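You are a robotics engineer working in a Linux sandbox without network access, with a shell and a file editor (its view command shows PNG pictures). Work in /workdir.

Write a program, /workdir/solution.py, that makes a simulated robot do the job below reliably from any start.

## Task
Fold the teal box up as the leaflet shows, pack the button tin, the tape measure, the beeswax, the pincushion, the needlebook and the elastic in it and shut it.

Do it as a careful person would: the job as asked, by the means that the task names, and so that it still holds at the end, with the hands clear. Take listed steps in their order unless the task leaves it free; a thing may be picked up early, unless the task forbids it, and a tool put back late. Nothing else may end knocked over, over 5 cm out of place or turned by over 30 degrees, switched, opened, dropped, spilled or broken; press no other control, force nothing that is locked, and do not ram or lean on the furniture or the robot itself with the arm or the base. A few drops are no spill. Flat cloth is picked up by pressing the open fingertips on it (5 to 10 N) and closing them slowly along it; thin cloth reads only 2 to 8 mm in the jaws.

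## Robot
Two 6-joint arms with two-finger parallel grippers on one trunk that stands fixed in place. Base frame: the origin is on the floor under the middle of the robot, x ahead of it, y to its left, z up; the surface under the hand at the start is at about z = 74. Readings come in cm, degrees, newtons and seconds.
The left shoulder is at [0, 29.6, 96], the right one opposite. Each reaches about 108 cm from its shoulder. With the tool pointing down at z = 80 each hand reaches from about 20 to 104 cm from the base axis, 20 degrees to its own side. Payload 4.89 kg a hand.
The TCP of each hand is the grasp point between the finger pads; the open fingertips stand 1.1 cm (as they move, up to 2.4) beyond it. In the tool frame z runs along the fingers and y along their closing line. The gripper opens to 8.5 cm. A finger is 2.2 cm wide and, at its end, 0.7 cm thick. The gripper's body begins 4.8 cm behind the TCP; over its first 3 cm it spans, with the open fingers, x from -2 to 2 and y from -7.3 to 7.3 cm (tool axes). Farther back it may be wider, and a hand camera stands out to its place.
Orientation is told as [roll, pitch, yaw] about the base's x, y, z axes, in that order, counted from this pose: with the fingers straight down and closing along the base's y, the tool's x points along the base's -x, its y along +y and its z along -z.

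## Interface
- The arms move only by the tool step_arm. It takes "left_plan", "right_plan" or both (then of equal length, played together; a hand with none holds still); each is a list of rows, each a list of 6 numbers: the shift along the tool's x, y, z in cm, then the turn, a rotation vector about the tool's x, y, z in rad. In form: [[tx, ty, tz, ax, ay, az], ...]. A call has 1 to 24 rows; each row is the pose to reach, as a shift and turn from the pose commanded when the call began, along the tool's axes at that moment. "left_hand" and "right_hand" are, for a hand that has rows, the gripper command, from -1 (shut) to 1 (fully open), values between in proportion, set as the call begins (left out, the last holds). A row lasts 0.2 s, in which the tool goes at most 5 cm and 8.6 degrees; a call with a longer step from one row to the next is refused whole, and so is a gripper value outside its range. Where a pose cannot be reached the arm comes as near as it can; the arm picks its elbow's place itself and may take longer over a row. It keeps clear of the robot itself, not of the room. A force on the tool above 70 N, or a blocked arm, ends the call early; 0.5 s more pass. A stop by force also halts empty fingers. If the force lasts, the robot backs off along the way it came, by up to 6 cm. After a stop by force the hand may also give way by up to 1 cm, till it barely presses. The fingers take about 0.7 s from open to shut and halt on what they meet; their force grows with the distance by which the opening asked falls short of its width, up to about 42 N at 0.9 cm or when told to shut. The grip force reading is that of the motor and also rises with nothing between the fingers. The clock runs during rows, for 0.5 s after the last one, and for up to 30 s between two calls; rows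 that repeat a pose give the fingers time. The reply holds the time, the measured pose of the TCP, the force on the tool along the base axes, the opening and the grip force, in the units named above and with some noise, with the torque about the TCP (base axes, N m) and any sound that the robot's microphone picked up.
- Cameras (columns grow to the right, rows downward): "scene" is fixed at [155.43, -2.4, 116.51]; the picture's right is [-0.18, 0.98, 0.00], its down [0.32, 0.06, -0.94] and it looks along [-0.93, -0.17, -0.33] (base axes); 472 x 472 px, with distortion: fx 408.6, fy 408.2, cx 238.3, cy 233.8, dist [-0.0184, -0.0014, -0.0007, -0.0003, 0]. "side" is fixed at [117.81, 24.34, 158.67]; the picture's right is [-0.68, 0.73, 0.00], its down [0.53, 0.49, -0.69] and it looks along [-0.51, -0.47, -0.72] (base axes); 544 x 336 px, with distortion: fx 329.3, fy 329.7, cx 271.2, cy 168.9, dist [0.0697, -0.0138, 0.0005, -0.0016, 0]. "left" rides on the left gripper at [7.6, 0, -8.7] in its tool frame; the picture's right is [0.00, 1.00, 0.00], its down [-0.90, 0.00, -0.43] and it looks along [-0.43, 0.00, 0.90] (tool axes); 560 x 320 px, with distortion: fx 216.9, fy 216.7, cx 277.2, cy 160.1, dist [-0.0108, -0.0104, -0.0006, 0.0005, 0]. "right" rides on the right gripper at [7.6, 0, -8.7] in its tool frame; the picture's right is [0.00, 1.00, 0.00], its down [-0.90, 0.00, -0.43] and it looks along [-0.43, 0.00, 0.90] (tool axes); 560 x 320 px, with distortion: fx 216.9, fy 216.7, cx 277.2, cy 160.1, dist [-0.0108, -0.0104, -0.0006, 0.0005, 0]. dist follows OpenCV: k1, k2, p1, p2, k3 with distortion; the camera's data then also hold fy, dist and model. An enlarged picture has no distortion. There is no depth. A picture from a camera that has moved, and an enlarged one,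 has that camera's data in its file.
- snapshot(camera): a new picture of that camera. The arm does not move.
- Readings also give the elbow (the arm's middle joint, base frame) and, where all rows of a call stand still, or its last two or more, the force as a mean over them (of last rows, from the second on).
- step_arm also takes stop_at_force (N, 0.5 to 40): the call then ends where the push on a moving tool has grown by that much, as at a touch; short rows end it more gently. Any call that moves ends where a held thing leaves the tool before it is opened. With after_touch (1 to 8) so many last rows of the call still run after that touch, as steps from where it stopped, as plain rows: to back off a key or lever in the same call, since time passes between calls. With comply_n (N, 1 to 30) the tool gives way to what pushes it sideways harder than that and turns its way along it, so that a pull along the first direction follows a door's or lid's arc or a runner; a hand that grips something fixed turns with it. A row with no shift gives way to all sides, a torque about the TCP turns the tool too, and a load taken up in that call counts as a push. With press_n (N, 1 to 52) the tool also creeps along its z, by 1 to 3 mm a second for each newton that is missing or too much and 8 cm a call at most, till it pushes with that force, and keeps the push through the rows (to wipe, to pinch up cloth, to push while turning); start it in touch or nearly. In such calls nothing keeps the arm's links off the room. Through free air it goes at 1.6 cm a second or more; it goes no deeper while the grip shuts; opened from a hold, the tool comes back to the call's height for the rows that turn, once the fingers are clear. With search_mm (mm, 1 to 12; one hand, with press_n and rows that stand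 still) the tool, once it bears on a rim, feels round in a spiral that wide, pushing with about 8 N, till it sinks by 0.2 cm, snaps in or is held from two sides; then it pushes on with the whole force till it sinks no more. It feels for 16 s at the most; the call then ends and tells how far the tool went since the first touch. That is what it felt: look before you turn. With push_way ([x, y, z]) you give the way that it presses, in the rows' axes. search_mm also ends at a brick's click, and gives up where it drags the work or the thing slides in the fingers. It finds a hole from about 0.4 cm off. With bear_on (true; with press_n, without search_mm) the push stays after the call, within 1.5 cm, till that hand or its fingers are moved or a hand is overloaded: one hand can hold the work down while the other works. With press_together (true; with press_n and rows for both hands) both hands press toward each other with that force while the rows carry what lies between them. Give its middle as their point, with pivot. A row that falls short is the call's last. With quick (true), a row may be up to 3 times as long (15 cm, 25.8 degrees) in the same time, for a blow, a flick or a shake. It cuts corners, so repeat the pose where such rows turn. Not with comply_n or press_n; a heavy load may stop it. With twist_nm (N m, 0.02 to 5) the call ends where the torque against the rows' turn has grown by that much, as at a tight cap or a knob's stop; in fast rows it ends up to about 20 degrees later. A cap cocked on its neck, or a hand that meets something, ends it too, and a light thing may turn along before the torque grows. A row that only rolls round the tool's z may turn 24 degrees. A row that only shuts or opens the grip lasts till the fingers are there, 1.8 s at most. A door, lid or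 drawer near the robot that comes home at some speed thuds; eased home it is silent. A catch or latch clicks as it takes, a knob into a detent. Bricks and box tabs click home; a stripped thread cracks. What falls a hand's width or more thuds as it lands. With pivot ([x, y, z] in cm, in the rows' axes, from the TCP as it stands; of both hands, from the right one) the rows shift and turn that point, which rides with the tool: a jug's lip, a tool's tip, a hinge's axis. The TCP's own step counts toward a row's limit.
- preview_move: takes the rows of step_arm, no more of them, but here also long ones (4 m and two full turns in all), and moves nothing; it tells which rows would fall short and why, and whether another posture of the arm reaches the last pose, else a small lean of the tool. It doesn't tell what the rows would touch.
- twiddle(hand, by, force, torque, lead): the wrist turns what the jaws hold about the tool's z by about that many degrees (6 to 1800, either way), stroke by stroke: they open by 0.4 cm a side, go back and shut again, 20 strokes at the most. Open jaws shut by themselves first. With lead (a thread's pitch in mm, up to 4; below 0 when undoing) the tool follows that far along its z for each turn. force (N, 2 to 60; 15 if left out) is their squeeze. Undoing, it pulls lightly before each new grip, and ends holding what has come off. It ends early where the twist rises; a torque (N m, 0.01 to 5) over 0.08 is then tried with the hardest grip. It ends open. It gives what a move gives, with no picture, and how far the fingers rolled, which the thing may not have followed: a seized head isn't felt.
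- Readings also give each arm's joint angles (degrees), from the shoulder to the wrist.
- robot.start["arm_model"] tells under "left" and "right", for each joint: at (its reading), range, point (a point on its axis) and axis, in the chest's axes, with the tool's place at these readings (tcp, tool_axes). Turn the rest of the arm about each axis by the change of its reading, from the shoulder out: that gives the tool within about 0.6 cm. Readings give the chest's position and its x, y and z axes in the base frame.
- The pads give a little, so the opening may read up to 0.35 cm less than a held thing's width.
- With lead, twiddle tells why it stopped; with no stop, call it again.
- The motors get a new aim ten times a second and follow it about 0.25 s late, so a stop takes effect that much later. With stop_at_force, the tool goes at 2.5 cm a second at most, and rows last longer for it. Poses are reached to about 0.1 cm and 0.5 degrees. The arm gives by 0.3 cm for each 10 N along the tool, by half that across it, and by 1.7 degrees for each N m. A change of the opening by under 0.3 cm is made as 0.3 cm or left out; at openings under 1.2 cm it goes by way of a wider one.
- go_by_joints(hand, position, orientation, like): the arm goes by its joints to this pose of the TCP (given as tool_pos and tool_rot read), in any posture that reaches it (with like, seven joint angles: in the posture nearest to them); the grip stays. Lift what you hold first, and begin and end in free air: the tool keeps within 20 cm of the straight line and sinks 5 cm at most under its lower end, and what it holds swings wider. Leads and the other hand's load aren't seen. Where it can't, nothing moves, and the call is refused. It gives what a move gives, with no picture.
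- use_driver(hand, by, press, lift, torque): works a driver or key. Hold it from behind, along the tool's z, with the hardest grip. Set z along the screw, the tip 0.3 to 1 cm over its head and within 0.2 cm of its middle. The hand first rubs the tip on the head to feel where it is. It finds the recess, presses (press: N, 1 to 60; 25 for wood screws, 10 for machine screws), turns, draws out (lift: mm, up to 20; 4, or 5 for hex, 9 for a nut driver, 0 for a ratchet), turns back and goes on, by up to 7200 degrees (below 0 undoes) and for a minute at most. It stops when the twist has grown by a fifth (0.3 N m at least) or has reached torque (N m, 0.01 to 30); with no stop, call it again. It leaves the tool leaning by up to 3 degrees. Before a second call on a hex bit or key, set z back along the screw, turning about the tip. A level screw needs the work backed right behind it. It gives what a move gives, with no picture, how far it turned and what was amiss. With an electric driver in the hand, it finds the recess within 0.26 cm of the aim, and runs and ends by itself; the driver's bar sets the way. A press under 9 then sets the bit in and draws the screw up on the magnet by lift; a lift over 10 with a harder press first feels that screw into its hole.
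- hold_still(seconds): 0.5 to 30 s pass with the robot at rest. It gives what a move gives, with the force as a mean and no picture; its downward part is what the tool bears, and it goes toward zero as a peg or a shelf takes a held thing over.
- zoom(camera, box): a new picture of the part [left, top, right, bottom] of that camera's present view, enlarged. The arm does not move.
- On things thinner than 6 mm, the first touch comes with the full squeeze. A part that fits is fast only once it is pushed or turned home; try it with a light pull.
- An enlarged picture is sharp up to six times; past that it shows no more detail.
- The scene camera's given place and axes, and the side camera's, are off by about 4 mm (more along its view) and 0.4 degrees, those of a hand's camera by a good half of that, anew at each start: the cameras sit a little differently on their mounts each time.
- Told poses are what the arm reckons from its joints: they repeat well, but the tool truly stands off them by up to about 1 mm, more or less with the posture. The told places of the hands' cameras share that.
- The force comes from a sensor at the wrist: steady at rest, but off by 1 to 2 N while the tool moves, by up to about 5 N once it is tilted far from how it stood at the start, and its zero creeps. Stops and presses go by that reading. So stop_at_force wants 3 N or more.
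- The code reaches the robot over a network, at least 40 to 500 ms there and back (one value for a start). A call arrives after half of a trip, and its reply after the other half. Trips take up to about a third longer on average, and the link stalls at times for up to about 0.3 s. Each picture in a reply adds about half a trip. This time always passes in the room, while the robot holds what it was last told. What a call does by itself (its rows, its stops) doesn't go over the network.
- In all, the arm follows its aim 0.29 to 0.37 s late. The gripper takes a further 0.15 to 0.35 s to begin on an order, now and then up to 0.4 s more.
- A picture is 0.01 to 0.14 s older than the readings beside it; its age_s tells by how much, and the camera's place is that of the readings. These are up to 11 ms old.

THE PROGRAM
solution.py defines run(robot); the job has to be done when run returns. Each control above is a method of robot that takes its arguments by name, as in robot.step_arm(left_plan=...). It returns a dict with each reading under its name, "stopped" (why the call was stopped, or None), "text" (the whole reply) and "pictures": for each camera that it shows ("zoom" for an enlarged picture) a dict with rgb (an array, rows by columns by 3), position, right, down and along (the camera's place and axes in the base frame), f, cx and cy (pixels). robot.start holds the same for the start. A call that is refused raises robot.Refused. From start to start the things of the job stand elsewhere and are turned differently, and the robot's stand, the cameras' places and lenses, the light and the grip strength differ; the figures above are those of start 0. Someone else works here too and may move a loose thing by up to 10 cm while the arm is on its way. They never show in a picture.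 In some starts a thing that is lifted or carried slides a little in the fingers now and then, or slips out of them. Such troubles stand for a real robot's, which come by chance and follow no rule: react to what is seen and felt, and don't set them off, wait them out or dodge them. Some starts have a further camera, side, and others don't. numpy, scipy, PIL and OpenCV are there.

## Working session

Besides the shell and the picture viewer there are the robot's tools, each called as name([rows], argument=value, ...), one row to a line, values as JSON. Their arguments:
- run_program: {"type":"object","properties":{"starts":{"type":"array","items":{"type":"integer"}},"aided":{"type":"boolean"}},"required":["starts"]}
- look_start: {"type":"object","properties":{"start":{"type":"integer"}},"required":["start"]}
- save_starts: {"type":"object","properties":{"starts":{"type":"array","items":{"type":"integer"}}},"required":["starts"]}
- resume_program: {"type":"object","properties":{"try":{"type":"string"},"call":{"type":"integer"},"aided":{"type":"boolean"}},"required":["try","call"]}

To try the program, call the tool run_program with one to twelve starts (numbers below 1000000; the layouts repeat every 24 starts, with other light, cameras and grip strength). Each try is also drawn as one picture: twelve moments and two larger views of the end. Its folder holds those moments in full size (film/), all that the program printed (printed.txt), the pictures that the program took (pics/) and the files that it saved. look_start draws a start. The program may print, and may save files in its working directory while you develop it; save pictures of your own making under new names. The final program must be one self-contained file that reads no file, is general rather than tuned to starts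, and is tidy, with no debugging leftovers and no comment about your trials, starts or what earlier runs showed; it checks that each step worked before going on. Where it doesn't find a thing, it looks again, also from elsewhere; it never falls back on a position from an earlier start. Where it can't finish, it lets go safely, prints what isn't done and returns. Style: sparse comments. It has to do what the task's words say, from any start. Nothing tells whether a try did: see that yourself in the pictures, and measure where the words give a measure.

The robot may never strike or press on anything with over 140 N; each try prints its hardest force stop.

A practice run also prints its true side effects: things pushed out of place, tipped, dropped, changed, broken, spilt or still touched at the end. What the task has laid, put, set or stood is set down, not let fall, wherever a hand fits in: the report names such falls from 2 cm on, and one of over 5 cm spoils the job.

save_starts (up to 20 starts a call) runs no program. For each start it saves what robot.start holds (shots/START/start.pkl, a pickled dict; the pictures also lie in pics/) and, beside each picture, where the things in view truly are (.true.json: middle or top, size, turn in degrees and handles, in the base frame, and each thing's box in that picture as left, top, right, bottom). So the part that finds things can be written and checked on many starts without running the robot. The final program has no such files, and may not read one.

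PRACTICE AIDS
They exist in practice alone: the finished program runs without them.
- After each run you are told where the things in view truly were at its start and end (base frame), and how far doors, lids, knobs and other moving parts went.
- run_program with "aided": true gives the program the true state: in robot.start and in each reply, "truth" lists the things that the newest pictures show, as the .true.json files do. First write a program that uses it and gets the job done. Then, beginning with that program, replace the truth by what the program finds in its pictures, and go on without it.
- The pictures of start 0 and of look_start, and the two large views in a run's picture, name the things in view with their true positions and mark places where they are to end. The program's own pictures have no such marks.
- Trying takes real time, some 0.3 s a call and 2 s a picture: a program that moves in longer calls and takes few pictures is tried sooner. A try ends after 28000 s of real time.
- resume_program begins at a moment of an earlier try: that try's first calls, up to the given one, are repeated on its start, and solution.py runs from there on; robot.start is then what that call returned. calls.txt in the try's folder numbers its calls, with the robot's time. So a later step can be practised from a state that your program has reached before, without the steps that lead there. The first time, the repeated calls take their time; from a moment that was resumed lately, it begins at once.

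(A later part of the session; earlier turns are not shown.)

```bash
cd /workdir; cat dev/job.py
```

```text
BACK = np.array([-8.65, 0, 0.15])


def slant(angle):
    """The direction that leans from upright toward the box's front."""
    return np.array([sind(angle), 0, cosd(angle)])


def on_lid(wall, lid, short):
    """A point on the lid's outer face, so far short of the flap, for the back wall's angle and the lid's slant."""
    return BACK + 5.3 * slant(wall - 90) + (16.3 - short) * slant(lid) + 0.15 * slant(lid - 90)


class Job:
    def __init__(self, robot):
        self.arms = Arms(robot)
        self.eyes = Eyes(robot)
        self.home = self.workplace = self.front_hand = self.holding = None

    @property
    def table(self):
        return self.eyes.table

    @property
    def box(self):
        return self.eyes.box

    @property
    def angle(self):
        return self.eyes.angles

    @property
    def headroom(self):
        return max(13.0, self.eyes.top - self.table.origin[2] + 5.3)

    # Moving about

    def over(self, hand, pose, height=None):
        """The way up, across and down to a pose."""
        (p, R), (q, Q) = self.arms.aim[hand], pose
        z = self.table.origin[2] + (height or self.headroom)
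        up, above = (np.r_[p[:2], max(z, p[2])], R), (np.r_[q[:2], max(z, q[2])], Q)
        return [up] * int(z > p[2]) + self.arms.across(hand, up, above) + [pose] * int(z > q[2])

    def travel(self, hand, pose, height=None, **options):
        if self.holding and self.holding[0] == hand:
            self.release()
        self.arms.go(hand, *self.over(hand, pose, height), **options)
        if self.arms.settle(hand):
            self.arms.go(hand, pose)

    def lift_off(self, hand, by=3.0):
        self.arms.go(hand, self.arms.shifted(hand, by * EZ), step=1.5)

    def hover(self, hand, place, R, height=0.0, **options):
        """Takes a hand to a place over the table, or as far toward it as the arm reaches."""
        p, R = self.table.pose(place, R, (0, 0, 0))
        for _ in range(12):
            if self.arms.chains[hand].reach((p + max(0, height - place[2]) * EZ, R)) is not None:
                break
            p -= 2 * self.table.axes @ EX
        self.travel(hand, (p, R), height, **options)

    def park(self, hand, x=-8.0, y=13.0, z=22.0, **options):
        """Takes a hand up beside the box, keeping the forearm over the mat."""
        p = self.table.local(self.box.origin) + [x, y * OUTWARD[hand], max(z, self.headroom)]
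        p[1] = max(p[1], 13 - MAT[1])
        self.hover(hand, p, attitude(), **options)

    def look(self, hand, x=-8.0, y=8.0):
        for place in ((x, y, 22), (x - 4, 14, 28), (x + 6, 10, 28)):
            self.park(hand, *place, grip=OPEN)
            if self.eyes.follow(self.eyes.shot(hand)):
                return
        raise Trouble('lost sight of the box')

    def bear(self, hand, pose_at, force):
        """Presses down with shut fingers and leaves the push on."""
        arms = self.arms
        zero = arms.force(hand)
        arms.go(hand, pose_at(-0.45), step=0.4)
        f = arms.force(hand) - zero
        if f[2] < 4:
            raise Trouble('nothing under the fingers to hold')
        arms.go(hand, arms.shifted(hand, np.r_[f[:2] * 0.025 * force / f[2], (f[2] - force) * 0.04]), step=0.4)
        arms.go(hand, press_n=force, push_way=(-arms.aim[hand][1][2]).tolist(), bear_on=True); dbg(self, hand, 'hold', 2)

    def hold(self, hand, x, y, force=32.0):
        """Holds the card down on the mat. Once the back is creased, the tray and the lid rock like a see-saw."""
        arms, s, other = self.arms, OUTWARD[hand], OTHER[hand]
        if not self.in_place(2.0):
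            self.place_blank()
        if self.holding == (hand, x, y) and arms.force(hand)[2] > force - 12:
            return
        relieving = self.holding and self.holding[0] == other and self.angle['floor'] > 8
        if not relieving and (self.holding and self.holding[0] == other or self.box.local(arms.aim[other][0])[1] * s > -7):
            self.park(other, x - 5)

        def pose_at(z, tilt=0.0):
            point = BACK + turn(EY, tilt) @ ([x, y * s, CARD + z] - BACK)
            return self.box.pose(point, attitude(-90 * s, 22, s * EY) @ turn(EX, 4), (1.1, 0, TIP))

        raised = self.angle['back wall'] if x < BACK[0] else 0
        self.travel(hand, pose_at(0.5, raised + 5 * (raised > 8)), grip=0)
        if raised > 8:
            self.rock(self.angle['floor'] + raised, 0)
            arms.go(hand, *[pose_at(0.5, tilt) for tilt in np.linspace(raised, 0, 8)], step=1)
        self.holding = hand, x, y
        self.bear(hand, pose_at, force)
        if relieving:
            self.lift_off(other, 4)
            arms.aim[other] = arms.pose(other)

    def rock(self, tray, lid):
        self.eyes.expect('floor', tray)
        self.eyes.expect('back wall', lid)

    def release(self):
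        if self.holding:
            hand, self.holding = self.holding[0], None
            self.lift_off(hand, 4)
            self.arms.aim[hand] = self.arms.pose(hand)

    def back_off(self, hands=HANDS, height=None):
        """Takes the hands up and away from whatever they touch, the one that holds the box last."""
        holder, self.holding = self.holding and self.holding[0], None
        if self.angle['floor'] > 8:
            self.rock(0, self.angle['floor'])
        for hand in sorted(hands, key=lambda h: h == holder):
            self.arms.aim[hand] = self.arms.pose(hand)
            if self.arms.width(hand) > 0.4:
                self.arms.go(hand, grip=self.arms.width(hand) + 1.0, rest=3)
            rise = self.table.origin[2] + (height or self.headroom) - self.arms.aim[hand][0][2]
            if rise > 0:
                self.lift_off(hand, rise)
            self.arms.settle(hand)

    def ensure(self, what, done, action, hand, view=(-8, 8), tries=4):
        """Repeats an action until the pictures show that it has worked."""
        for attempt in range(tries):
            if done():
                return
            try:
                action(attempt)
            except Trouble as trouble:
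                print(f'{what}: {trouble}')
                self.back_off()
                self.park(OTHER[hand], view[0])
            self.look(hand, *view)
        if not done():
            raise Trouble(f'could not {what}')

    # Placing the blank

    def get_bearings(self):
        arms = self.arms
        for yaw in (0, 60, -60):
            arms.move({h: [(arms.aim[h][0], attitude(yaw * OUTWARD[h]))] for h in HANDS})
            if self.eyes.get_bearings([self.eyes.shot(camera) for camera in ('scene', *HANDS)]):
                return
        raise Trouble('could not find the blank on its mat')

    def view_blank(self):
        """Pictures of the flat blank that agree with each other, from four sides."""
        for _ in range(3):
            x, pictures = self.table.local(self.box.origin)[0], []
            for hand, place, yaw in (('left', [x - 8, 2, 30], 0), ('right', [x + 4, -22, 30], 0),
                                     ('left', [x - 8, -3, 26], -90), ('right', [x - 4, -26, 28], 90)):
                self.hover(hand, place, attitude(yaw), 26 if yaw else 34, grip=OPEN)
                pictures.append(self.eyes.shot(hand))
            if self.eyes.find_blank(pictures) and self.eyes.calibrate(pictures):
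                return pictures
        raise Trouble('the pictures of the blank disagree')

    def feel_height(self):
        self.park('right', 4)
        R = turn(EZ, self.table.yaw - self.box.yaw) @ attitude(0, 10, EY)
        self.travel('left', self.box.pose([-17, 5, 2.0], R, (0, FINGER, TIP)), grip=0)
        if not self.arms.feel('left', -3.5 * EZ):
            raise Trouble('could not feel the table')
        height = self.arms.tip('left', (0, FINGER, TIP))[2] - CARD; dbg(self, 'left', 'height %.2f seen %.2f' % (height, self.box.origin[2]))
        self.lift_off('left')
        return height

    def survey(self):
        self.get_bearings()
        pictures = self.view_blank()
        self.eyes.calibrate(pictures, self.feel_height())
        far = self.table.world([MAT[0], -MAT[1] / 2, 0])
        self.front_hand = min(HANDS, key=lambda h: np.linalg.norm(self.arms.chains[h].points[0] - far))
        # The blank is worked along the mat's free side, as near as leaves the arms room behind the lid and beside it.
        x = 36.2 + np.clip(25.2 - self.table.world([1.6, -8.5, 0])[0], 0, 4)
        beside = self.table.local(self.arms.chains['left'].points[0])[:2] - [x - 21, 6]
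        self.home = x, -8.5 - np.clip(31 - np.linalg.norm(beside), 0, 2.7)
        self.work_at(self.home[1])

    def work_at(self, y):
        self.workplace = Frame(self.table.world([self.home[0], y, 0]), self.table.yaw)

    def slide(self):
        """Drags the blank over the mat under two fingertips."""
        arms, box, goal = self.arms, self.box, self.workplace
        shift, by = goal.origin - box.origin, wrap(goal.yaw - box.yaw)
        front, back, y = (10, -17, 5) if self.angle['left side'] < 20 else (3, -22, -1)
        spots = {self.front_hand: [front, y], OTHER[self.front_hand]: [back, y]}
        from_leaflets = MAT[1] + self.table.local(box.world([spots['right'][0], 0, 0]))[1]
        spots['right'][1] = np.clip(19 - from_leaflets, -abs(y), abs(y))

        def pose(hand, frame, z):
            R = turn(EZ, self.table.yaw - box.yaw) @ attitude(0, 20 if hand == 'left' else 5, EY)
            return frame.pose([*spots[hand], z], R, (0, FINGER * (hand == 'left'), TIP))

        self.park(self.front_hand, 4)
        for hand in reversed(spots):
            self.travel(hand, pose(hand, box, 1.2), grip=0)
        arms.move({h: [pose(h, box, CARD - 0.4)] for h in HANDS}, step=0.5); dbg(self, 'left', 'slide', 2); dbg(self, 'right', 'slide', 2)
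        frames = [Frame(box.origin + shift * t, box.yaw + by * t) for t in np.linspace(0, 1.04, 16)]
        ways = {h: [pose(h, f, CARD - 0.4) for f in frames] for h in HANDS}
        for way in ways.values():
            # The card lags a little behind the fingers.
            last = way[-1][0] - way[-3][0]
            way.append((way[-1][0] + 0.4 * last / max(np.linalg.norm(last), 0.08), way[-1][1]))
        arms.move(ways, rest=1)
        arms.move({h: [arms.shifted(h, 3 * EZ)] for h in HANDS}, step=1.5)
        self.eyes.box = goal
        self.park(self.front_hand, 4)

    def in_place(self, slack=1.0):
        off = self.workplace.local(self.box.origin) / slack
        return -0.7 < off[0] < 1.2 and -0.7 < off[1] < 1.1 and abs(wrap(self.box.yaw - self.table.yaw)) < 2.5 * slack

    def place_blank(self):
        for slack in (1.0, 1.0, 1.0, 1.5, 2.0):
            if self.in_place(slack):
                return
            if 'floor' in self.eyes.loose:
                self.carry_tray()
            else:
                self.slide()
            self.look(OTHER[self.front_hand], -14)
        if not self.in_place(2.0):
            raise Trouble('the blank does not follow the fingers')

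    # Folding

    def catch_edge(self, hand, at, length, out, push, clear):
        """Stands a finger on the mat and presses it against a panel's edge; gives its height, the edge's place and the give.

        A panel that already stands up a little offers no edge, and gives None.
        """
        arms, box = self.arms, self.box
        zero = arms.force(hand)
        for v in (-0.1, -0.4):
            # Tilted, so that only one of the two fingertips meets the mat.
            p, R = at(length + clear, v)
            Q = R @ turn(EX, 4)
            arms.go(hand, (p + TIP * (R - Q)[:, 2], Q), step=0.3)
            f = (arms.force(hand) - zero)[2]
            if f > 2.0:
                v += 0.03 * f + 0.02
                break
        if v > 0.27:
            raise Trouble('the finger came down on the card')
        u = length - 0.4
        for first in (True, False, False, False):
            arms.go(hand, *[(arms.aim[hand][0] + 0.3 * EZ, Q), at(length + clear - 0.2, v)] * first, at(u, v), step=0.3)
            f = (arms.force(hand) - zero) @ box.axes @ out
            if f > push - 1.5:
                give = (arms.pose(hand)[0] - at(u, v)[0]) @ box.axes @ out; dbg(self, hand, 'edge v %.2f shift %.2f' % (v, u + give - length), 2)
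                return v, u + give - length, give
            u -= GIVE * (push - f)
        return None

    def lift_edge(self, hand, at, length, out, push=12.0, clear=0.8):
        """Lifts a flat panel by friction on its edge and lets it spring back part of the way."""
        self.travel(hand, at(length + clear, 0.8), grip=0)
        caught = self.catch_edge(hand, at, length, out, push, clear)
        if not caught:
            return
        v, shift, give = caught
        up = [at(shift + (length - give) * cosd(a), v + length * sind(a)) for a in range(4, 61, 4)]
        back = [at(shift + (length + r) * cosd(a), v + length * sind(a)) for a, r in ((52, -0.2), (44, 0), (36, 0.4), (30, 1.6))]
        self.arms.go(hand, *up, *back, step=1)

    def fold_panel(self, hand, name, hinge, out, length, angle, yaw=0.0, dwell=0.0):
        """Lifts a panel and pushes it over to `angle` by its outer face, which leaves a crease."""
        arms, box = self.arms, self.box
        hinge = np.r_[hinge, 0.0]
        nail = TIP * EZ - FINGER * attitude(yaw).T @ out
        r, now = length - 1.15, self.angle[name]

        def at(u, v, lean=0.0):
            return box.pose(hinge + u * out + v * EZ, attitude(yaw, lean, out), nail)

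        def shove(a):
            if a < 90:
                return at(length * cosd(a) + 0.15 * sind(a), length * sind(a) - 1.0)
            return at(r * cosd(a) + 0.15 * sind(a), 0.15 + r * sind(a) - 0.15 * cosd(a), (a - 90) / 5)

        first = max(22, min(now, 90) - 15)
        if now < 30:
            self.lift_edge(hand, at, length, out)
        else:
            self.travel(hand, at(length + 1.0, length + 1.0), grip=0)
        self.eyes.expect(name, 0.58 * angle)
        arms.go(hand, at(length + 1.0, max(1.0, length * sind(first) - 1.0)),
                *map(shove, np.arange(first, angle, 8)), shove(angle), step=1.2, rest=1); dbg(self, hand, 'fold', 2)
        if dwell:
            arms.wait(dwell)
        arms.go(hand, *map(shove, np.linspace(angle, 55, 7)), at(length, length + 2), step=2)

    def stretch(self, hand, point, R=DOWN):
        """The further lean toward the robot that a hand needs to work at a point of the box."""
        for lean in range(0, 25, 2):
            if self.arms.chains[hand].reach(self.box.pose(point, turn(EY, -lean) @ R)) is not None:
                return turn(EY, -lean)
        raise Trouble('the box is out of reach')

    def start_ear(self, hand, end, now):
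        """Turns an ear part of the way between the jaws, which keep its wall from tipping in and its tip off the floor."""
        arms, box, s = self.arms, self.box, OUTWARD[hand]
        root = np.array([8.35 * end, 9.65 * s, 0.0])
        stretch = self.stretch(hand, root + [3 * end, 2 * s, 8])

        def at(angle, z=1.7, lean=9.0):
< truncated lines 328-588 >
...][2:]) + MAT[1] * EY
        _, y, z = np.linspace(*joints[:2], 9).T
        return min(np.hypot(y + 6, np.maximum(0, z - 26.5)).min(), (joints[1:] @ [0, 0.89, 0.45]).min() + 1)

    def finger_room(self, name, pose, span):
        """The gap between the open fingers and the other things or the box."""
        outline = [(x, s * (span / 2 + y), tip_reach(span) - z) for x in (-1.2, 1.2) for s in (1, -1)
                   for y, z in ((0, 0), (0.9, 0), (0.9, 1.6), (0.9, 3.2), (3, 4.6), (3, 6))]
        points = pose[0] + outline @ pose[1].T
        gaps = [(np.abs(self.box.local(points) - [-10, 0, 0]) - [18.8, 9.8, 5.7]).max(1)]
        gaps += [np.maximum(distance_to(n, other, points), points[:, 2] - other.point[2] - 2.2)
                 for n, other in self.eyes.things.items() if n != name]
        return np.min(gaps)

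    def choose_grasp(self, hand, name, seen):
        """The turn, lean and opening that reach a thing with the forearm and the fingers clear of the rest."""
        thing, chain, options = THINGS[name], self.arms.chains[hand], []
        natural = heading(chain.points[0] - seen.point)
        for yaw in natural + np.arange(-90, 91, 3):
            grips = [(thing.width, 0, 0.5)]
            if thing.length:
                askew = abs(wrap(yaw - seen.yaw, 180))
                grips = [(thing.width, askew, 0.2), (thing.length, 90 - askew, 1.5)]
            for width, askew, weight in grips:
                for play in (2.2, 1.2):
                    span = width / cosd(askew) + 2.2 * sind(askew) + play
                    if askew < 26 and span <= OPEN:
                        cost = weight * abs(yaw - natural) + 3 * askew - 25 * play
                        options += [(cost + 1.5 * abs(lean - thing.lean - 4), Grasp(yaw, lean, span, width))
                                    for lean in range(2, 55, 4)]
        roll = chain.solve(self.reaching(self.box.origin, self.placing_yaw(hand, name), thing.lean, thing.width))[5]
        best = np.inf, None
        for cost, grasp in sorted(options):
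            if cost > best[0]:
                break
            p, R = self.reaching(seen.point, *grasp[:3])
            cost += 150 * max(0, 0.5 - self.finger_room(name, (p, R), grasp.span))
            q = chain.reach((p, R)) if cost < best[0] else None
            if q is not None and self.arm_room(hand, q) > 6.9 and chain.reach((p + 7 * EZ, R)) is not None:
                best = min(best, (cost + 40 * max(0, 9 - self.arm_room(hand, q)) + 60 * (q[5] * roll < 0), grasp))
        if best[1] is None:
            raise Trouble(f'the {name} is out of reach')
        return best[1]

    def placing_yaw(self, hand, name):
        return self.box.yaw - OUTWARD[hand] * THINGS[name].yaw

    def spot(self, name):
        x, y = THINGS[name].spot
        return self.box.world([x, -OUTWARD[self.front_hand] * y, CARD])

    def confirm(self, hand, name, before, slack):
        seen = self.eyes.find(self.eyes.shot(hand), name)
        if seen is None or np.linalg.norm((seen.point - before.point)[:2]) > slack or abs(wrap(seen.yaw - before.yaw, 180)) > 12:
            raise Trouble('it is not where it was')
        return seen

    def pick(self, hand, name):
        arms, seen = self.arms, self.eyes.things[name]
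        grasp = yaw, lean, span, width = self.choose_grasp(hand, name, seen)
        self.travel(hand, self.reaching(seen.point + 7 * EZ, yaw, lean, span), 10, grip=span)
        seen = self.confirm(hand, name, seen, 2.0)
        level = self.reaching(seen.point, yaw, lean, span)
        arms.go(hand, (level[0] + 4.5 * EZ, level[1]), (level[0] + 2.8 * EZ, level[1]), step=1.5)
        if not arms.feel(hand, -4.2 * EZ, step=0.4):
            raise Trouble('nothing under the fingers')
        ground = seen.point + (arms.pose(hand)[0] - level[0] + 0.25)[2] * EZ; dbg(self, hand, 'ground %.2f yaw %.0f lean %.0f span %.1f' % (ground[2], yaw, lean, span), 1)
        self.confirm(hand, name, seen, 0.8)
        if ground[2] > self.table.origin[2] + 1.4:
            raise Trouble('a finger came down on something')
        arms.go(hand, self.reaching(ground, yaw, lean, width))
        arms.go(hand, grip=width - 0.6, rest=4); dbg(self, hand, 'gripped gf %.0f' % arms.reply[hand + '_gripper_force'], 1)
        if not width - 0.52 < arms.width(hand) < width + 0.6:
            raise Trouble('it is not between the fingers')
        return grasp

    def set_down(self, hand, depth):
        arms = self.arms
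        arms.feel(hand, -depth * EZ, 3.5, step=0.4, carrying=True); dbg(self, hand, 'set', 1)
        arms.go(hand, grip=arms.width(hand) + 0.8, rest=3)
        self.lift_off(hand, 7.5)

    def put(self, hand, name, grasp):
        arms, held = self.arms, self.arms.width(hand)
        lean = grasp.lean + np.clip(np.clip(grasp.lean, THINGS[name].lean, THINGS[name].lean + 8) - grasp.lean, -18, 18)
        up = arms.shifted(hand, 3.0 * EZ)
        above = self.reaching(self.spot(name) + 7.0 * EZ, self.placing_yaw(hand, name), lean, grasp.width)
        way = [(np.r_[p[:2], np.interp(self.box.local(p)[0], [14, 22], [above[0][2], up[0][2]])], R)
               for p, R in arms.across(hand, up, above)]
        del self.eyes.things[name]
        try:
            arms.go(hand, up, (np.r_[up[0][:2], way[0][0][2]], up[1]), step=0.8, carrying=True)
            arms.go(hand, *way, step=4.8, carrying=True); dbg(self, hand, 'above', 2)
            arms.go(hand, arms.shifted(hand, -3.2 * EZ), step=1.0, carrying=True)
        except Trouble:
            arms.wait(0.5)
            if arms.width(hand) > held - 0.3:
                self.set_down(hand, 9.0)
            raise
        if arms.width(hand) < held - 0.3:
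            raise Trouble('it slipped out')
        self.set_down(hand, 4.4)

    def intrusion(self, name):
        """The shift, in the box's axes, that takes a thing out of the way of the lid's wings and flap."""
        outline = self.box.local(outline_of(name, self.eyes.things[name]))[:, :2]
        return np.maximum(0, [-9, -8.7] - outline.min(0)) - np.maximum(0, outline.max(0) - [7.4, 8.7])

    def nudge(self, hand, name):
        """Drags a thing that lies against a wall clear of it, under one fingertip."""
        arms, shift = self.arms, self.intrusion(name)
        shift = np.r_[shift + 0.7 * np.sign(shift), 0]
        top = self.box.local(self.eyes.things[name].point) + 0.5 * np.sign(shift) + 4.5 * EZ
        self.travel(hand, self.box.pose(top, attitude(-90 * OUTWARD[hand], 8, -EX)), grip=0)
        arms.feel(hand, -3.4 * EZ, step=0.4)
        arms.go(hand, arms.shifted(hand, -0.2 * EZ), arms.shifted(hand, self.box.axes @ shift - 0.2 * EZ), step=0.4)
        self.lift_off(hand, 6)

    def overlook(self, x):
        """Looks down on the box, the board beyond it or the mat between them."""
        hand = self.front_hand
        lean = np.interp(x, [45, 66], [0, 38])
        place = [x, np.interp(x, [45, 66], [-10, -20]), np.interp(x, [45, 66], [20, 16])]
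        self.hover(hand, place, attitude(180 + 20 * OUTWARD[hand], lean, -EX), 14, grip=OPEN)
        picture = self.eyes.shot(hand)
        self.eyes.list_things(picture)
        if x < 45 and not self.eyes.follow(picture):
            self.look(hand)

    def search(self, name):
        for x in (66, 40, 54, 62, 46):
            if name not in self.eyes.things:
                self.overlook(x)
        return name in self.eyes.things

    def in_box(self, name):
        return name in self.eyes.things and (np.abs(self.box.local(self.eyes.things[name].point)[:2]) < [8.0, 9.2]).all()

    def pack(self, name):
        arms, hand = self.arms, self.front_hand
        for _ in range(8):
            if not self.search(name):
                raise Trouble(f'could not find the {name}')
            if self.in_box(name) and not self.intrusion(name).any():
                return
            try:
                if self.in_box(name):
                    self.nudge(hand, name)
                else:
                    self.put(hand, name, self.pick(hand, name))
                self.overlook(40)
            except Trouble as trouble:
                print(f'pack the {name}: {trouble}')
                self.back_off([hand], 9)
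        if not self.in_box(name):
            raise Trouble(f'could not pack the {name}')

    def check_contents(self):
        for name in THINGS:
            if self.search(name):
                self.pack(name)
            else:
                print(f'The {name} went into the box but is now hidden.')

    # Shutting

    def hold_corner(self, hand):
        s = OUTWARD[hand]
        R = attitude(-90 * s, 20, s * EY)
        R = self.stretch(hand, [10.0, 9.6 * s, self.headroom], R) @ R

        def pose_at(z):
            return self.box.pose([8.4, 9.65 * s, 5.6 + z], R, (-0.5, 0, TIP))

        self.travel(hand, pose_at(0.6), grip=0)
        self.holding = hand, 8.4, 9.65
        self.bear(hand, pose_at, 22.0)

    def back_up(self, hand):
        """Moves a hand from the front corner round to the back wall, as a stop."""
        arms, box, s = self.arms, self.box, OUTWARD[hand]
        self.release()
        R = turn(EX, -14 * s) @ attitude(-90 * s, 34, -EX)
        nail = attitude(-90 * s).T @ EX * FINGER + TIP * EZ
        arms.go(hand, box.pose([5, 15 * s, 12], attitude(-90 * s, 12, s * EY)), box.pose([-14, 14 * s, 11], R),
                box.pose([-12, 0, 7], R))
        arms.settle(hand)
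        arms.go(hand, box.pose([-10.5, 0, 4.0], R, nail), box.pose([-8.8, 0, 4.0], R, nail), step=1)

    def lid_pose(self, point, lean, width):
        """The front hand's pose that has its rear fingertip at a point."""
        yaw = -90 * OUTWARD[self.front_hand]
        return self.box.pose(point, attitude(yaw, lean, EX), attitude(yaw).T @ EX * -width / 2 + tip_reach(width) * EZ)

    def lid_slant(self):
        return self.angle['back wall'] + self.angle['lid'] - 90

    def tip_lid(self):
        """Pushes the lid up and over with one finger of the open hand, while the other hand holds the box."""
        arms, hand, wall_now, lid_now = self.arms, self.front_hand, self.angle['back wall'], self.lid_slant()

        def behind(wall, lid, back=0.0, up=0.0):
            # Only the fingertip goes behind the lid at first, so that the flap stays out of the fingers' links.
            lean = np.interp(lid, [-30, 0], [-32, -20])
            point = on_lid(wall, lid, np.interp(lid, [-60, -30, 0, 30], [0.4, 1.0, 1.8, 3.0]))
            # A left hand keeps to the left, from under the right arm's elbow.
            point[1] = np.interp(lid, [0, 50], [6, 0]) * (hand == 'left')
            return self.lid_pose(point + up * slant(lean) - back * slant(lean + 90), lean, OPEN)

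        lids = np.r_[np.arange(lid_now - 2, 58, 5), 60]
        walls = np.interp(lids, [lids[0], max(0, lids[0] + 15)], [wall_now - 2, 88])
        self.travel(hand, behind(walls[0], lids[0], 2.5, 6), 26, grip=OPEN)
        self.hold_corner(OTHER[hand])
        arms.go(hand, behind(walls[0], lids[0], 2.5), step=1.5); dbg(self, hand, 'near', 2)
        self.eyes.expect('back wall', 55)
        self.eyes.expect('lid', 55)
        arms.go(hand, *map(behind, walls, lids)); dbg(self, hand, 'lid60', 1)

    def lead_flap(self):
        """Bends the flap with the front finger and leads it in behind the front wall."""
        arms, hand, width = self.arms, self.front_hand, 4.4

        def astride(lid, flap):
            hinge = on_lid(88, lid, 0)
            front = hinge - 0.15 * slant(lid - 90) + 2.9 * slant(lid + flap) + 0.15 * slant(lid + flap - 90)
            lean = lid - 90 + np.degrees(np.arcsin((hinge - front) @ slant(lid - 90) / width))
            return self.lid_pose(front - width * slant(90 + lean), lean, width)

        arms.go(hand, self.lid_pose(on_lid(89, 60, 2.5), -15, width), grip=width, step=0.7, rest=2)
        arms.go(hand, astride(61, 60), astride(63, 80), astride(65, 93), astride(67, 108), swing=4, rest=2); dbg(self, hand, 'flap', 1)
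        arms.go(hand, *[astride(a, 108) for a in range(70, 79, 2)], step=0.4); dbg(self, hand, 'in', 1)
        arms.go(hand, self.lid_pose(on_lid(89, 79, 4.2), -20, width), swing=5)

    def shut_lid(self, _):
        arms, hand, other = self.arms, self.front_hand, OTHER[self.front_hand]
        wide_open = self.lid_slant() < 50
        if wide_open:
            self.tip_lid()
            self.back_up(other)
            self.lead_flap()
        else:
            self.travel(hand, self.lid_pose(on_lid(89, self.lid_slant() - 8, 4.2), -20, 4.4), grip=4.4)
        arms.go(hand, *[self.lid_pose(on_lid(89, a, 4.2), -20, 4.4) for a in (83, 87, 90)], step=1, rest=5); dbg(self, hand, 'shut', 1)
        for name in ('back wall', 'lid', 'flap'):
            self.eyes.expect(name, 90)
        self.lift_off(hand, 8)
        if wide_open:
            arms.go(other, *[arms.shifted(other, self.box.axes @ by) for by in (-3 * EX, [-5, 12 * OUTWARD[other], 4])])
            self.park(other, -12, 24)

    def shut(self):
        self.ensure('shut the lid', lambda: self.lid_slant() > 84, self.shut_lid, self.front_hand, tries=3)

    def steps(self):
        return [('find the blank', self.survey),
                ('slide the blank into reach', self.place_blank),
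                *[(f'fold up the {hand} side', partial(self.fold_side, hand)) for hand in HANDS],
                *[(f'turn in the {hand} ears', partial(self.fold_ears, hand)) for hand in HANDS[::-1]],
                ('raise the front wall', self.raise_front),
                ('roll the inner wall in', self.fold_front),
                ('fold the back wall', self.fold_back),
                ("fold the lid's wings and flap", self.crease_lid),
                ('stand the tray on the mat', self.stand_tray),
                *[(f'pack the {name}', partial(self.pack, name)) for name in THINGS],
                ('check the contents', self.check_contents),
                ('shut the lid', self.shut)]

    def recover(self):
        """Frees both hands, as far as the arms allow."""
        for hands in (HANDS, HANDS[::-1], HANDS):
            try:
                return self.back_off(hands)
            except Trouble as trouble:
                print(f'Backing off: {trouble}')

    def work(self, steps):
        for i, (what, step) in enumerate(steps):
            for attempt in range(3):
                try:
                    if attempt and self.workplace:
                        self.park(OTHER[self.front_hand], -12, 20)
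                        self.look(self.front_hand)
                    step()
                    break
                except Exception as trouble:
                    print(f'Trying to {what}: {trouble}')
                    self.recover()
            else:
                print('Not done: ' + '; '.join(what for what, _ in steps[i:]))
                return
        print('The box is folded, packed and shut.')


def run(robot):
    job = Job(robot)
    job.work(job.steps())
```

```bash
cd /workdir; sed -n 322,592p dev/job.py
```

```text
        """Turns an ear part of the way between the jaws, which keep its wall from tipping in and its tip off the floor."""
        arms, box, s = self.arms, self.box, OUTWARD[hand]
        root = np.array([8.35 * end, 9.65 * s, 0.0])
        stretch = self.stretch(hand, root + [3 * end, 2 * s, 8])

        def at(angle, z=1.7, lean=9.0):
            wall, ear = turn(EX, -s * lean), turn(EZ, -s * end * angle)
            return box.pose(root + wall @ ear @ [3.4 * end, 0, z], wall @ ear @ stretch @ DOWN)

        first = now if now > 4 else -18
        self.travel(hand, at(first, 2.2, 2), 10, grip=6.4)
        arms.go(hand, at(first, lean=5), grip=1.4, rest=3)
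        arms.go(hand, at(first + 5), grip=0.8, rest=2)
        arms.go(hand, *map(at, np.arange(first + 10, 70, 6)), *map(at, range(60, 35, -7))); dbg(self, hand, 'turned', 2)
        arms.go(hand, at(39), at(39), at(39, 7.5), grip=3.4, step=1.5)

    def fold_ear(self, hand, end, pinch):
        """Sweeps an ear round with one finger and pinches it flat against its side wall."""
        arms, box, s = self.arms, self.box, OUTWARD[hand]
        root, span = np.array([8.35 * end, 9.65 * s, 0.0]), 7.0

        def at(along, inward, width=span, z=2.3):
            point = root + [end * along, -s * inward, z]
            return box.pose(point, self.stretch(hand, point + 4 * EZ) @ DOWN, (0, 0, tip_reach(width)))

        def sweep(a):
            # The finger rises as it goes, which carries the ear's tip over the slots in the floor.
            back = 0.75 * np.interp(a, [70, 110], [1, 0])
            return at(4.2 * cosd(a) + 1.1 * sind(a), 4.2 * sind(a) - back - span / 2, z=np.interp(a, [40, 110], [2.8, 3.8]))

        self.travel(hand, sweep(0), 10, grip=span)
        if arms.go(hand, *map(sweep, range(10, 131, 10)), at(-3.6, -0.2, z=3.2), step=1.5, stop_at_force=12):
            raise Trouble('the ear is caught')
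        arms.go(hand, at(-3.6, 0.4, pinch), grip=pinch, rest=5); dbg(self, hand, 'pinched', 2)
        arms.go(hand, *[arms.aim[hand]] * 3, at(-3.6, 1.3, 3.3), at(-3.6, 1.3, 3.3, z=8.0), grip=3.3, step=1.2)

    def fold_side(self, hand):
        side, s = f'{hand} side', OUTWARD[hand]

        def wall(attempt):
            self.hold(OTHER[hand], 0, 4.5)
            self.fold_panel(hand, side, [0, 9.65 * s], s * EY, 5.35, min(168, 161 + 4 * attempt), dwell=3 + 3 * attempt)

        self.ensure(f'fold up the {side}', lambda: self.angle[side] > 80, wall, hand)

    def fold_ears(self, hand):
        ears = {1: f'{hand} front ear', -1: f'{hand} back ear'}

        def turn_in(attempt):
            self.hold(OTHER[hand], 0, 4.5)
            for end, ear in ears.items():
                now = self.angle[ear]
                if now < 78:
                    self.eyes.expect(ear, 90)
                    if now < 30:
                        self.start_ear(hand, end, now)
                    self.fold_ear(hand, end, max(0.9, 1.4 - 0.2 * attempt))

        self.ensure(f'turn in the {hand} ears', lambda: all(self.angle[e] >= 78 for e in ears.values()), turn_in, hand)

    def lift_front(self):
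        """Hooks a leaning finger under the front panels where they overhang the table, and swings them up."""
        arms, hand = self.arms, 'left'

        def at(out, up, angle=0.0):
            point = [8.65, 9.3, 0] + turn(EY, -angle) @ [7.4, 0, 0] + [0, out, up]
            return self.box.pose(point, attitude(0, 40, EY), (1.1, -FINGER, TIP - 1.4))

        self.travel(hand, at(1.8, 2.0), grip=0)
        if arms.go(hand, at(1.8, -0.3), at(0.1, -0.3), step=0.4, stop_at_force=8):
            raise Trouble('there is no room under the card')
        dbg(self, hand, 'under', 2)
        self.eyes.expect('front wall', 29)
        arms.go(hand, *[at(0, 0, a) for a in range(0, 69, 4)], step=1); dbg(self, hand, 'lifted', 2)
        arms.go(hand, *[at(0, 0, a) for a in (60, 50, 40, 30)], at(2.0, 0, 26), step=1)

    def roll_front(self, hand, dwell):
        """Pushes the front wall upright against the sides, then the inner wall over its top and down."""
        arms, now = self.arms, self.angle['front wall']

        def at(x, z, lean=0.0):
            return self.box.pose([x, 2.2 * OUTWARD[hand], z], attitude(-90 * OUTWARD[hand], lean, EX))

        def wall(a, clear=0.0):
            return at(8.65 + 11.15 * cosd(a) + 0.15 * sind(a) + FINGER + clear, 11.15 * sind(a) - 1.0)

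        def inner(a):
            nail = FINGER * np.clip((90 - a) / 10, -1, 1)
            return at(8.65 - 4.6 * sind(a) + 0.15 * cosd(a) + nail, 5.5 + 4.6 * cosd(a) + 0.15 * sind(a), min(0, 90 - a) / 5)

        self.travel(hand, wall(now - 6, 1.5), grip=0)
        self.eyes.expect('front wall', 45)
        self.eyes.expect('wall top', 75)
        arms.go(hand, *map(wall, np.arange(now - 6, 90, 6)), step=1.2); dbg(self, hand, 'upright', 2)
        arms.go(hand, *map(inner, range(0, 146, 8)), step=1.2, rest=1); dbg(self, hand, 'over', 2)
        arms.wait(dwell)
        arms.go(hand, *map(inner, range(136, 60, -12)), at(6, 12), at(10, 14), step=1.5)

    def tuck_front(self, hand):
        """Pushes the front wall up with one finger, rolls the inner wall over with the other and pinches it home."""
        arms, box = self.arms, self.box
        yaw = -90 * OUTWARD[hand]
        outward = attitude(yaw).T @ EX

        def at(x, z, width, lean=0.0):
            return box.pose([x, 0, z], attitude(yaw, lean, EX), outward * width / 2 + tip_reach(width) * EZ)

        def wall(a):
            return at(8.65 + 4.4 * cosd(a) + 0.15 * sind(a), 0.15 + 4.4 * sind(a) - 0.15 * cosd(a), 8.0,
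                      np.interp(a, [30, 80], [25, 42]))

        now = self.angle['front wall']
        lean = np.interp(now, [30, 80], [25, 42])
        beside = [8.65, 0, 0.15] + 5.35 * slant(90 - now) + 1.5 * slant(90 + lean)
        self.travel(hand, at(*(beside + 4.5 * slant(lean))[::2], 8.0, lean), grip=8.0)
        arms.go(hand, at(*(beside - slant(lean))[::2], 8.0, lean), *map(wall, np.linspace(now - 8, 90, 8)), step=1.2)
        arms.go(hand, at(9.0, 4.55, 6.4, 42), grip=6.4, rest=2)
        arms.go(hand, at(9.0, 4.55, 4.8, 42), grip=4.8, rest=2)
        arms.go(hand, at(8.8, 4.5, 4.8, 15), at(8.8, 4.4, 4.8), swing=5)
        arms.go(hand, at(8.8, 3.3, 4.8), step=0.4); dbg(self, hand, 'down', 2)
        for width, z in ((3.7, 2.6), (2.8, 2.2)):
            arms.go(hand, at(8.9, z, width), grip=width, rest=3)
        arms.go(hand, at(8.85, 0.9, 2.8), step=0.4); dbg(self, hand, 'low', 2)
        x = 8.85
        for _ in range(4):
            arms.go(hand, at(x, 0.9, arms.width(hand) - 0.4), grip=0, rest=5); dbg(self, hand, 'shut', 1)
            if arms.width(hand) < 0.4:
                raise Trouble('the wall is not between the fingers')
            if arms.width(hand) < 1.15:
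                break
            # The tabs drag on the floor: pulling out and up works them toward their slots.
            width = arms.width(hand) - 0.5
            arms.go(hand, at(x + 0.35, 1.1, width, 3), at(x + 0.65, 1.3, width, 6), at(x + 1.05, 1.5, width, 9),
                    step=0.1, swing=1.0, rest=5); dbg(self, hand, 'pulled', 1)
            arms.go(hand, at(x + 0.5, 1.2, arms.width(hand)), step=0.3, rest=2)
            x = box.local(arms.tip(hand))[0] + arms.width(hand) / 2
            arms.go(hand, at(x, 0.9, arms.width(hand)), grip=arms.width(hand) + 0.5, rest=3)
        else:
            raise Trouble('the tabs did not reach their slots')
        arms.go(hand, at(x + 0.1, 0.5, 1.0), step=0.2, rest=4); dbg(self, hand, 'pushed', 1)
        for name in ('front wall', 'wall top', 'inner wall'):
            self.eyes.expect(name, 90)
        arms.go(hand, grip=3.5, rest=3)
        self.lift_off(hand, 7)

    def seat_front(self, hand):
        R = attitude(-90 * OUTWARD[hand])
        self.travel(hand, self.box.pose([8.3, 0, 6.4], R), grip=0)
        zero = self.arms.force(hand)
        self.arms.go(hand, self.box.pose([8.3, 0, 4.6], R), step=0.4, rest=4); dbg(self, hand, 'seat', 1)
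        if (self.arms.force(hand) - zero)[2] < 8:
            raise Trouble('the front wall gave way')
        self.lift_off(hand)

    def raise_front(self):
        def lift(_):
            self.place_blank()
            self.hold('right', 0, 4.5)
            self.lift_front()

        self.work_at(-5.6)
        self.ensure('raise the front wall', lambda: self.angle['front wall'] > 18, lift, 'left', (0, 17))
        self.work_at(self.home[1])
        self.place_blank()

    def fold_front(self):
        hand = self.front_hand

        def bend():
            return self.angle['wall top'] + self.angle['inner wall']

        def roll(attempt):
            self.hold(OTHER[hand], -3.3, 4.5, 44)
            if bend() < 55:
                self.roll_front(hand, 3 + 3 * attempt)
            else:
                self.tuck_front(hand)

        def rolled():
            return self.angle['front wall'] > 80 and bend() > 168

        self.ensure('roll the front wall over the ears', rolled, roll, hand, (0, 17), 6)
        self.seat_front(hand)
        self.look(hand)
        if not rolled():
            raise Trouble('the front wall sprang open')
        self.eyes.lock_tray()

    def by_side(self, hand, tilt, frame=None, above=0.0):
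        """The pose that has a side wall between the fingertips, with the tray tilted about its back crease."""
        point = BACK + turn(EY, -tilt) @ ([11.0, 9.65 * OUTWARD[hand], 3.5] + above * slant(25))
        return (frame or self.box).pose(point, attitude(0, 25 - tilt, EX))

    def take_side(self, hand):
        arms, tilt = self.arms, self.angle['floor']
        self.travel(hand, self.by_side(hand, tilt, above=6), grip=4.0)
        arms.go(hand, self.by_side(hand, tilt), step=1.5)
        arms.go(hand, grip=0, rest=3); dbg(self, hand, 'side', 2)
        return tilt

    def leave_side(self, hand, tilt):
        self.arms.go(hand, *[self.arms.aim[hand]] * 3, self.by_side(hand, tilt, above=6), grip=4.0, step=2)

    def fold_back(self):
        """Squares the back wall to the floor by tipping the tray, so that the lid stays flat for its own folds."""
        hand = self.front_hand

        def tip(attempt):
            self.hold(OTHER[hand], -22, 3.5)
            now = self.take_side(hand)
            self.rock(25, 0)
            self.arms.go(hand, *[self.by_side(hand, a) for a in (*np.arange(now + 6, 85, 6), 88, 88, 88)]); dbg(self, hand, 'tipped', 2)
            self.arms.go(hand, *[self.by_side(hand, a) for a in range(81, 24, -7)])
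            self.leave_side(hand, 25)

        self.ensure('fold the back wall', lambda: self.angle['floor'] + self.angle['back wall'] > 17, tip, hand, (-12, 8))

    def crease_lid(self):
        def wing(hand):
            def action(attempt):
                self.hold(OTHER[hand], {'left': -19.5, 'right': -22}[hand], 3.5)
                self.fold_panel(hand, f'{hand} wing', [-20.7, 9.2 * OUTWARD[hand]], OUTWARD[hand] * EY, 4.3, 170,
                                dwell=3 + 4 * attempt)
            return action

        def flap(attempt):
            self.hold('right', -19.5, 3.5)
            self.fold_panel('left', 'flap', [-30.25, 0], -EX, 4.35, 92 + 8 * attempt, yaw=-90)

        for hand in ('right', 'left'):
            self.ensure(f'fold the {hand} wing', lambda: self.angle[f'{hand} wing'] > 87, wing(hand), hand, (-24, 8))
        self.ensure("fold the lid's flap", lambda: self.angle['flap'] > 42, flap, 'left', (-26, 8))

    def carry_tray(self, _=0, hand='left'):
        """Takes the tray by a side wall, swings it down on the mat and slides it to the workplace."""
        if self.holding and self.holding[0] == hand:
            self.back_off()
            self.look(hand)
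        arms, box, goal = self.arms, self.box, self.workplace
        tilt = self.take_side(hand)
        self.release()
        self.rock(0, tilt + self.angle['back wall'])
        frames = [Frame(box.origin + (goal.origin - box.origin) * t, box.yaw + wrap(goal.yaw - box.yaw) * t)
                  for t in np.linspace(0, 1, 6)]
        arms.go(hand, *[self.by_side(hand, a) for a in np.linspace(tilt, 0, 8)],
                *[self.by_side(hand, 0, frame) for frame in frames], rest=1); dbg(self, hand, 'carried', 2)
        self.eyes.box = goal
        self.leave_side(hand, 0)

    def stand_tray(self):
        # The corner that is held while the lid is shut has to stand on the mat, and clear of the leaflets.
        self.work_at(-11.2 if self.front_hand == 'right' else -8.5)
        self.ensure('stand the tray on the mat', lambda: self.angle['floor'] < 5 and self.in_place(1.3), self.carry_tray, 'left', (-12, 8))
        self.eyes.lock_floor()
        self.park(OTHER[self.front_hand], -16, 32)

    # Packing

    def reaching(self, point, yaw, lean, width):
        """The pose that has a thing, standing at `point`, between the fingertips."""
        toward = turn(EZ, yaw) @ EX
        R = attitude(yaw, lean, toward)
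        return point - 0.8 * sind(lean) * toward + (0.25 + 1.1 * sind(lean)) * EZ - tip_reach(width) * R[:, 2], R

    def arm_room(self, hand, q):
        """How far the forearm and the wrist stay from the leaflets that stand along the mat's right side."""
        joints = self.table.local(self.arms.chains[hand].forward(q)[2][2:]) + MAT[1] * EY
        _, y, z = np.linspace(*joints[:2], 9).T
        return min(np.hypot(y + 6, np.maximum(0, z - 26.5)).min(), (joints[1:] @ [0, 0.89, 0.45]).min() + 1)

    def finger_room(self, name, pose, span):
```

```bash
cd /workdir; cat dev/core.py
```

```text
"""Folds the teal mailer box, packs the six sewing things in it and shuts the lid.

Lengths are in cm and angles in degrees. The box's frame has its origin on the mat under the middle of the
floor, x toward the front wall and y to the left. The table's frame has its origin at the mat's near left corner.
"""
import re
from collections import namedtuple
from functools import partial

import cv2
import numpy as np
from scipy.spatial.transform import Rotation

HANDS = ('left', 'right')
OTHER = {'left': 'right', 'right': 'left'}
OUTWARD = {'left': 1, 'right': -1}
EX, EY, EZ = np.eye(3)
DOWN = np.diag([-1.0, 1.0, -1.0])
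CARD = 0.3
TIP = 2.35
FINGER = 0.6
GIVE = 0.05
OPEN = 8.4


class Trouble(Exception):
    pass


def sind(a):
    return np.sin(np.radians(a))


def cosd(a):
    return np.cos(np.radians(a))


def wrap(a, period=360):
    return (a + period / 2) % period - period / 2


def heading(v):
    return float(np.degrees(np.arctan2(v[1], v[0])))


def turn(axis, degrees):
    return Rotation.from_rotvec(np.radians(degrees) * np.asarray(axis, float)).as_matrix()


def rotvec(R):
    return Rotation.from_matrix(R).as_rotvec()


def attitude(yaw=0.0, lean=0.0, toward=EY):
    """Fingers down, turned by yaw, with the wrist leaning toward a level direction."""
    return turn(np.cross(EZ, toward), lean) @ turn(EZ, yaw) @ DOWN


def yaw_and_tilt(R):
    q = Rotation.from_matrix(R @ DOWN).as_quat()
    yaw = 2 * np.degrees(np.arctan2(q[2], q[3]))
    return yaw, np.degrees(rotvec(turn(EZ, -yaw) @ R @ DOWN))


def apart(one, other, distance, angle):
    return np.linalg.norm(one[0] - other[0]) > distance or np.linalg.norm(rotvec(one[1].T @ other[1])) > np.radians(angle)


def tip_reach(width):
    """How far the fingertips stand beyond the TCP at an opening."""
    return float(np.interp(width, [0, 2, 4, 6, 7.5, 8.5], [2.35, 2.36, 2.19, 1.85, 1.45, 1.08]))


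class Frame:
    def __init__(self, origin, yaw):
        self.origin, self.yaw = np.array(origin, float), float(yaw)
        self.axes = turn(EZ, yaw)

    def world(self, p):
        return self.origin + np.asarray(p, float) @ self.axes.T

    def local(self, p):
        return (np.asarray(p, float) - self.origin) @ self.axes

    def pose(self, point, R, offset=(0, 0, TIP)):
        """The TCP pose that puts the tool's point `offset` at `point` with attitude R."""
        R = self.axes @ R
        return self.world(point) - R @ np.asarray(offset, float), R


class Chain:
    """One arm's kinematics, in the base frame."""
    JOINTS = [0, 1, 3, 4, 5, 6]

    def __init__(self, start, hand):
        model = start['arm_model'][hand]
        chest, axes = np.array(start['chest position']), np.array(start['chest axes'])
        self.at, self.range, points, directions = (np.array(model[k], float)[self.JOINTS]
                                                   for k in ('at', 'range', 'point', 'axis'))
        self.points, self.directions = chest + points @ axes, directions @ axes
        self.sense = np.sign(self.directions[0, 2])
        self.tool = chest + np.array(model['tcp']) @ axes, (np.array(model['tool_axes']) @ axes).T

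    def forward(self, q):
        R, t, points, directions = np.eye(3), np.zeros(3), [], []
        for point, direction, by in zip(self.points, self.directions, q - self.at):
            points.append(R @ point + t)
            directions.append(R @ direction)
            Q = turn(directions[-1], by)
            R, t = Q @ R, Q @ (t - points[-1]) + points[-1]
        return R @ self.tool[0] + t, R @ self.tool[1], np.array(points), np.array(directions)

    def solve(self, pose):
        """The joint angles for a pose, or None if it is out of reach."""
        q = self.at.copy()
        q[0] += self.sense * wrap(heading(pose[0] - self.points[0]) - heading(self.tool[0] - self.points[0]))
        q[5] = wrap(q[0] - self.sense * yaw_and_tilt(pose[1])[0])
        stretched = 0
        for _ in range(60):
            p, R, points, directions = self.forward(q)
            miss = np.r_[pose[0] - p, 30 * rotvec(pose[1] @ R.T)]
            if np.linalg.norm(miss) < 0.05:
                q[5] = wrap(q[5])
                return q
            J = np.c_[np.cross(directions, p - points), 30 * directions].T
            miss *= min(1, 10 / np.linalg.norm(miss))
            q += np.degrees(np.linalg.solve(J.T @ J + 0.5 * np.eye(6), J.T @ miss))
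            q[:5] = np.clip(q[:5], *self.range[:5].T)
            stretched += q[2] < 6
            if stretched > 3:
                break
        return None

    def reach(self, pose):
        """The joint angles for a pose that leaves the joints some play, or None."""
        q = self.solve(pose)
        return q if q is not None and 13 < q[2] < 157 and abs(q[5]) < self.range[5, 1] - 1.5 else None


class Arms:
    def __init__(self, robot):
        self.robot, self.reply = robot, robot.start
        self.chains = {h: Chain(robot.start, h) for h in HANDS}
        self.aim = {h: self.pose(h) for h in HANDS}

    def pose(self, hand):
        R = Rotation.from_euler('xyz', self.reply[hand + '_tool_rot'], degrees=True).as_matrix()
        return np.array(self.reply[hand + '_tool_pos'], float), R @ DOWN

    def tip(self, hand, offset=(0, 0, TIP)):
        p, R = self.pose(hand)
        return p + R @ np.asarray(offset, float)

    def force(self, hand):
        return np.array(self.reply[hand + '_ft_force'], float)

    def width(self, hand):
        return self.reply[hand + '_grip_width']

    def rows(self, hand, way, step, swing):
        rows, (p, R) = [], self.aim[hand]
        for q, Q in way:
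            w = np.degrees(rotvec(R.T @ Q))
            n = max(1, int(np.ceil(max(np.linalg.norm(q - p) / step, np.linalg.norm(w) / swing) - 1e-6)))
            rows += [(p + (q - p) * i / n, R @ turn(w, i / n)) for i in range(1, n + 1)]
            p, R = q, Q
        return rows

    def play(self, rows, options):
        plans = {}
        for hand, poses in rows.items():
            p, R = self.aim[hand]
            plans[hand + '_plan'] = [np.r_[R.T @ (q - p), rotvec(R.T @ Q)].tolist() for q, Q in poses]
        try:
            self.reply = self.robot.step_arm(**plans, **options)
        except self.robot.Refused as refusal:
            raise Trouble(refusal) from None
        stopped = self.reply['stopped']
        for hand, poses in rows.items():
            if f'{hand} hand out of reach' in self.reply['text'] and apart(self.pose(hand), poses[-1], 1.2, 4):
                stopped = stopped or f'the {hand} hand fell short'
        for hand, poses in rows.items():
            p, R = self.pose(hand) if stopped else poses[-1]
            self.aim[hand] = p, poses[-1][1] if stopped and 'as was asked' in stopped else R
        return stopped

    def move(self, ways, step=4.0, swing=7.5, rest=0, grip=None, carrying=False, **options):
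        """Plays the ways (lists of TCP poses) of one or both hands; says whether a wanted touch ended them."""
        for hand, width in (grip or {}).items():
            options[hand + '_hand'] = float(np.clip(width / 4.25 - 1, -1, 1))
        ways = {h: list(way) + [way[-1]] * rest for h, way in ways.items()}
        for _ in range(40):
            rows = {h: self.rows(h, way, step, swing) for h, way in ways.items()}
            count = max(map(len, rows.values()))
            rows = {h: r + [r[-1]] * (count - len(r)) for h, r in rows.items()}
            done = min(count, 24)
            stopped = self.play({h: r[:done] for h, r in rows.items()}, options)
            if stopped and 'left the tool' in stopped and not carrying:
                # Card that slides between the fingers counts as a lost hold; the way goes on.
                row = re.search(r'stopped in row (\d+)', self.reply['text'])
                done = min(int(row.group(1)), count) - 1 if row else 0
            elif stopped and 'as was asked' in stopped:
                return True
            elif stopped:
                raise Trouble(stopped)
            if done == count:
                return False
            ways = {h: r[done:] for h, r in rows.items()}
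        raise Trouble('the arm keeps stopping')

    def go(self, hand, *way, grip=None, **options):
        return self.move({hand: way or [self.aim[hand]]}, grip=None if grip is None else {hand: grip}, **options)

    def across(self, hand, start, end):
        """The straight way between two poses or, where the arm or its wrist cannot follow that, the way of the joints."""
        chain = self.chains[hand]
        a, b = chain.solve(start), chain.solve(end)
        if b is None:
            raise Trouble('a place is out of reach')
        if a is None:
            a = np.array(self.reply[hand + '_joint angles'])[Chain.JOINTS]
        first, last = (np.hstack([p, *yaw_and_tilt(R)]) for p, R in (start, end))
        roughly = first[3] + chain.sense * (b[0] - b[5] - a[0] + a[5])
        last[3] = roughly + wrap(last[3] - roughly)
        n = int(max(np.linalg.norm((last - first)[:3]) / 3.9, np.linalg.norm((last - first)[3:]) / 7.3)) + 1
        way = [(s[:3], turn(EZ, s[3]) @ turn(s[4:], 1) @ DOWN) for s in np.linspace(first, last, n + 1)[1:]]
        if abs(last[3] - first[3]) < 200 and all(chain.reach(pose) is not None for pose in way[1:-1:2]):
            return way
        shares = np.linspace(0, 1, n + 2)[1:-1]
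        poses = [chain.forward(a + (b - a) * t)[:2] for t in shares]
        return [(np.r_[p[:2], first[2] + (last[2] - first[2]) * t], R) for t, (p, R) in zip(shares, poses)] + [end]

    def settle(self, hand):
        """In free air: takes the measured pose for the commanded one, if they have drifted apart."""
        drifted = apart(self.pose(hand), self.aim[hand], 0.15, 0.8)
        if drifted:
            self.aim[hand] = self.pose(hand)
        return drifted

    def shifted(self, hand, by):
        p, R = self.aim[hand]
        return p + by, R

    def feel(self, hand, by, force=4.0, step=0.3, **options):
        """Moves until a touch; says whether there was one."""
        return self.go(hand, self.shifted(hand, by), step=step, stop_at_force=force, **options)

    def wait(self, seconds):
        self.reply = self.robot.hold_still(seconds=seconds)
```

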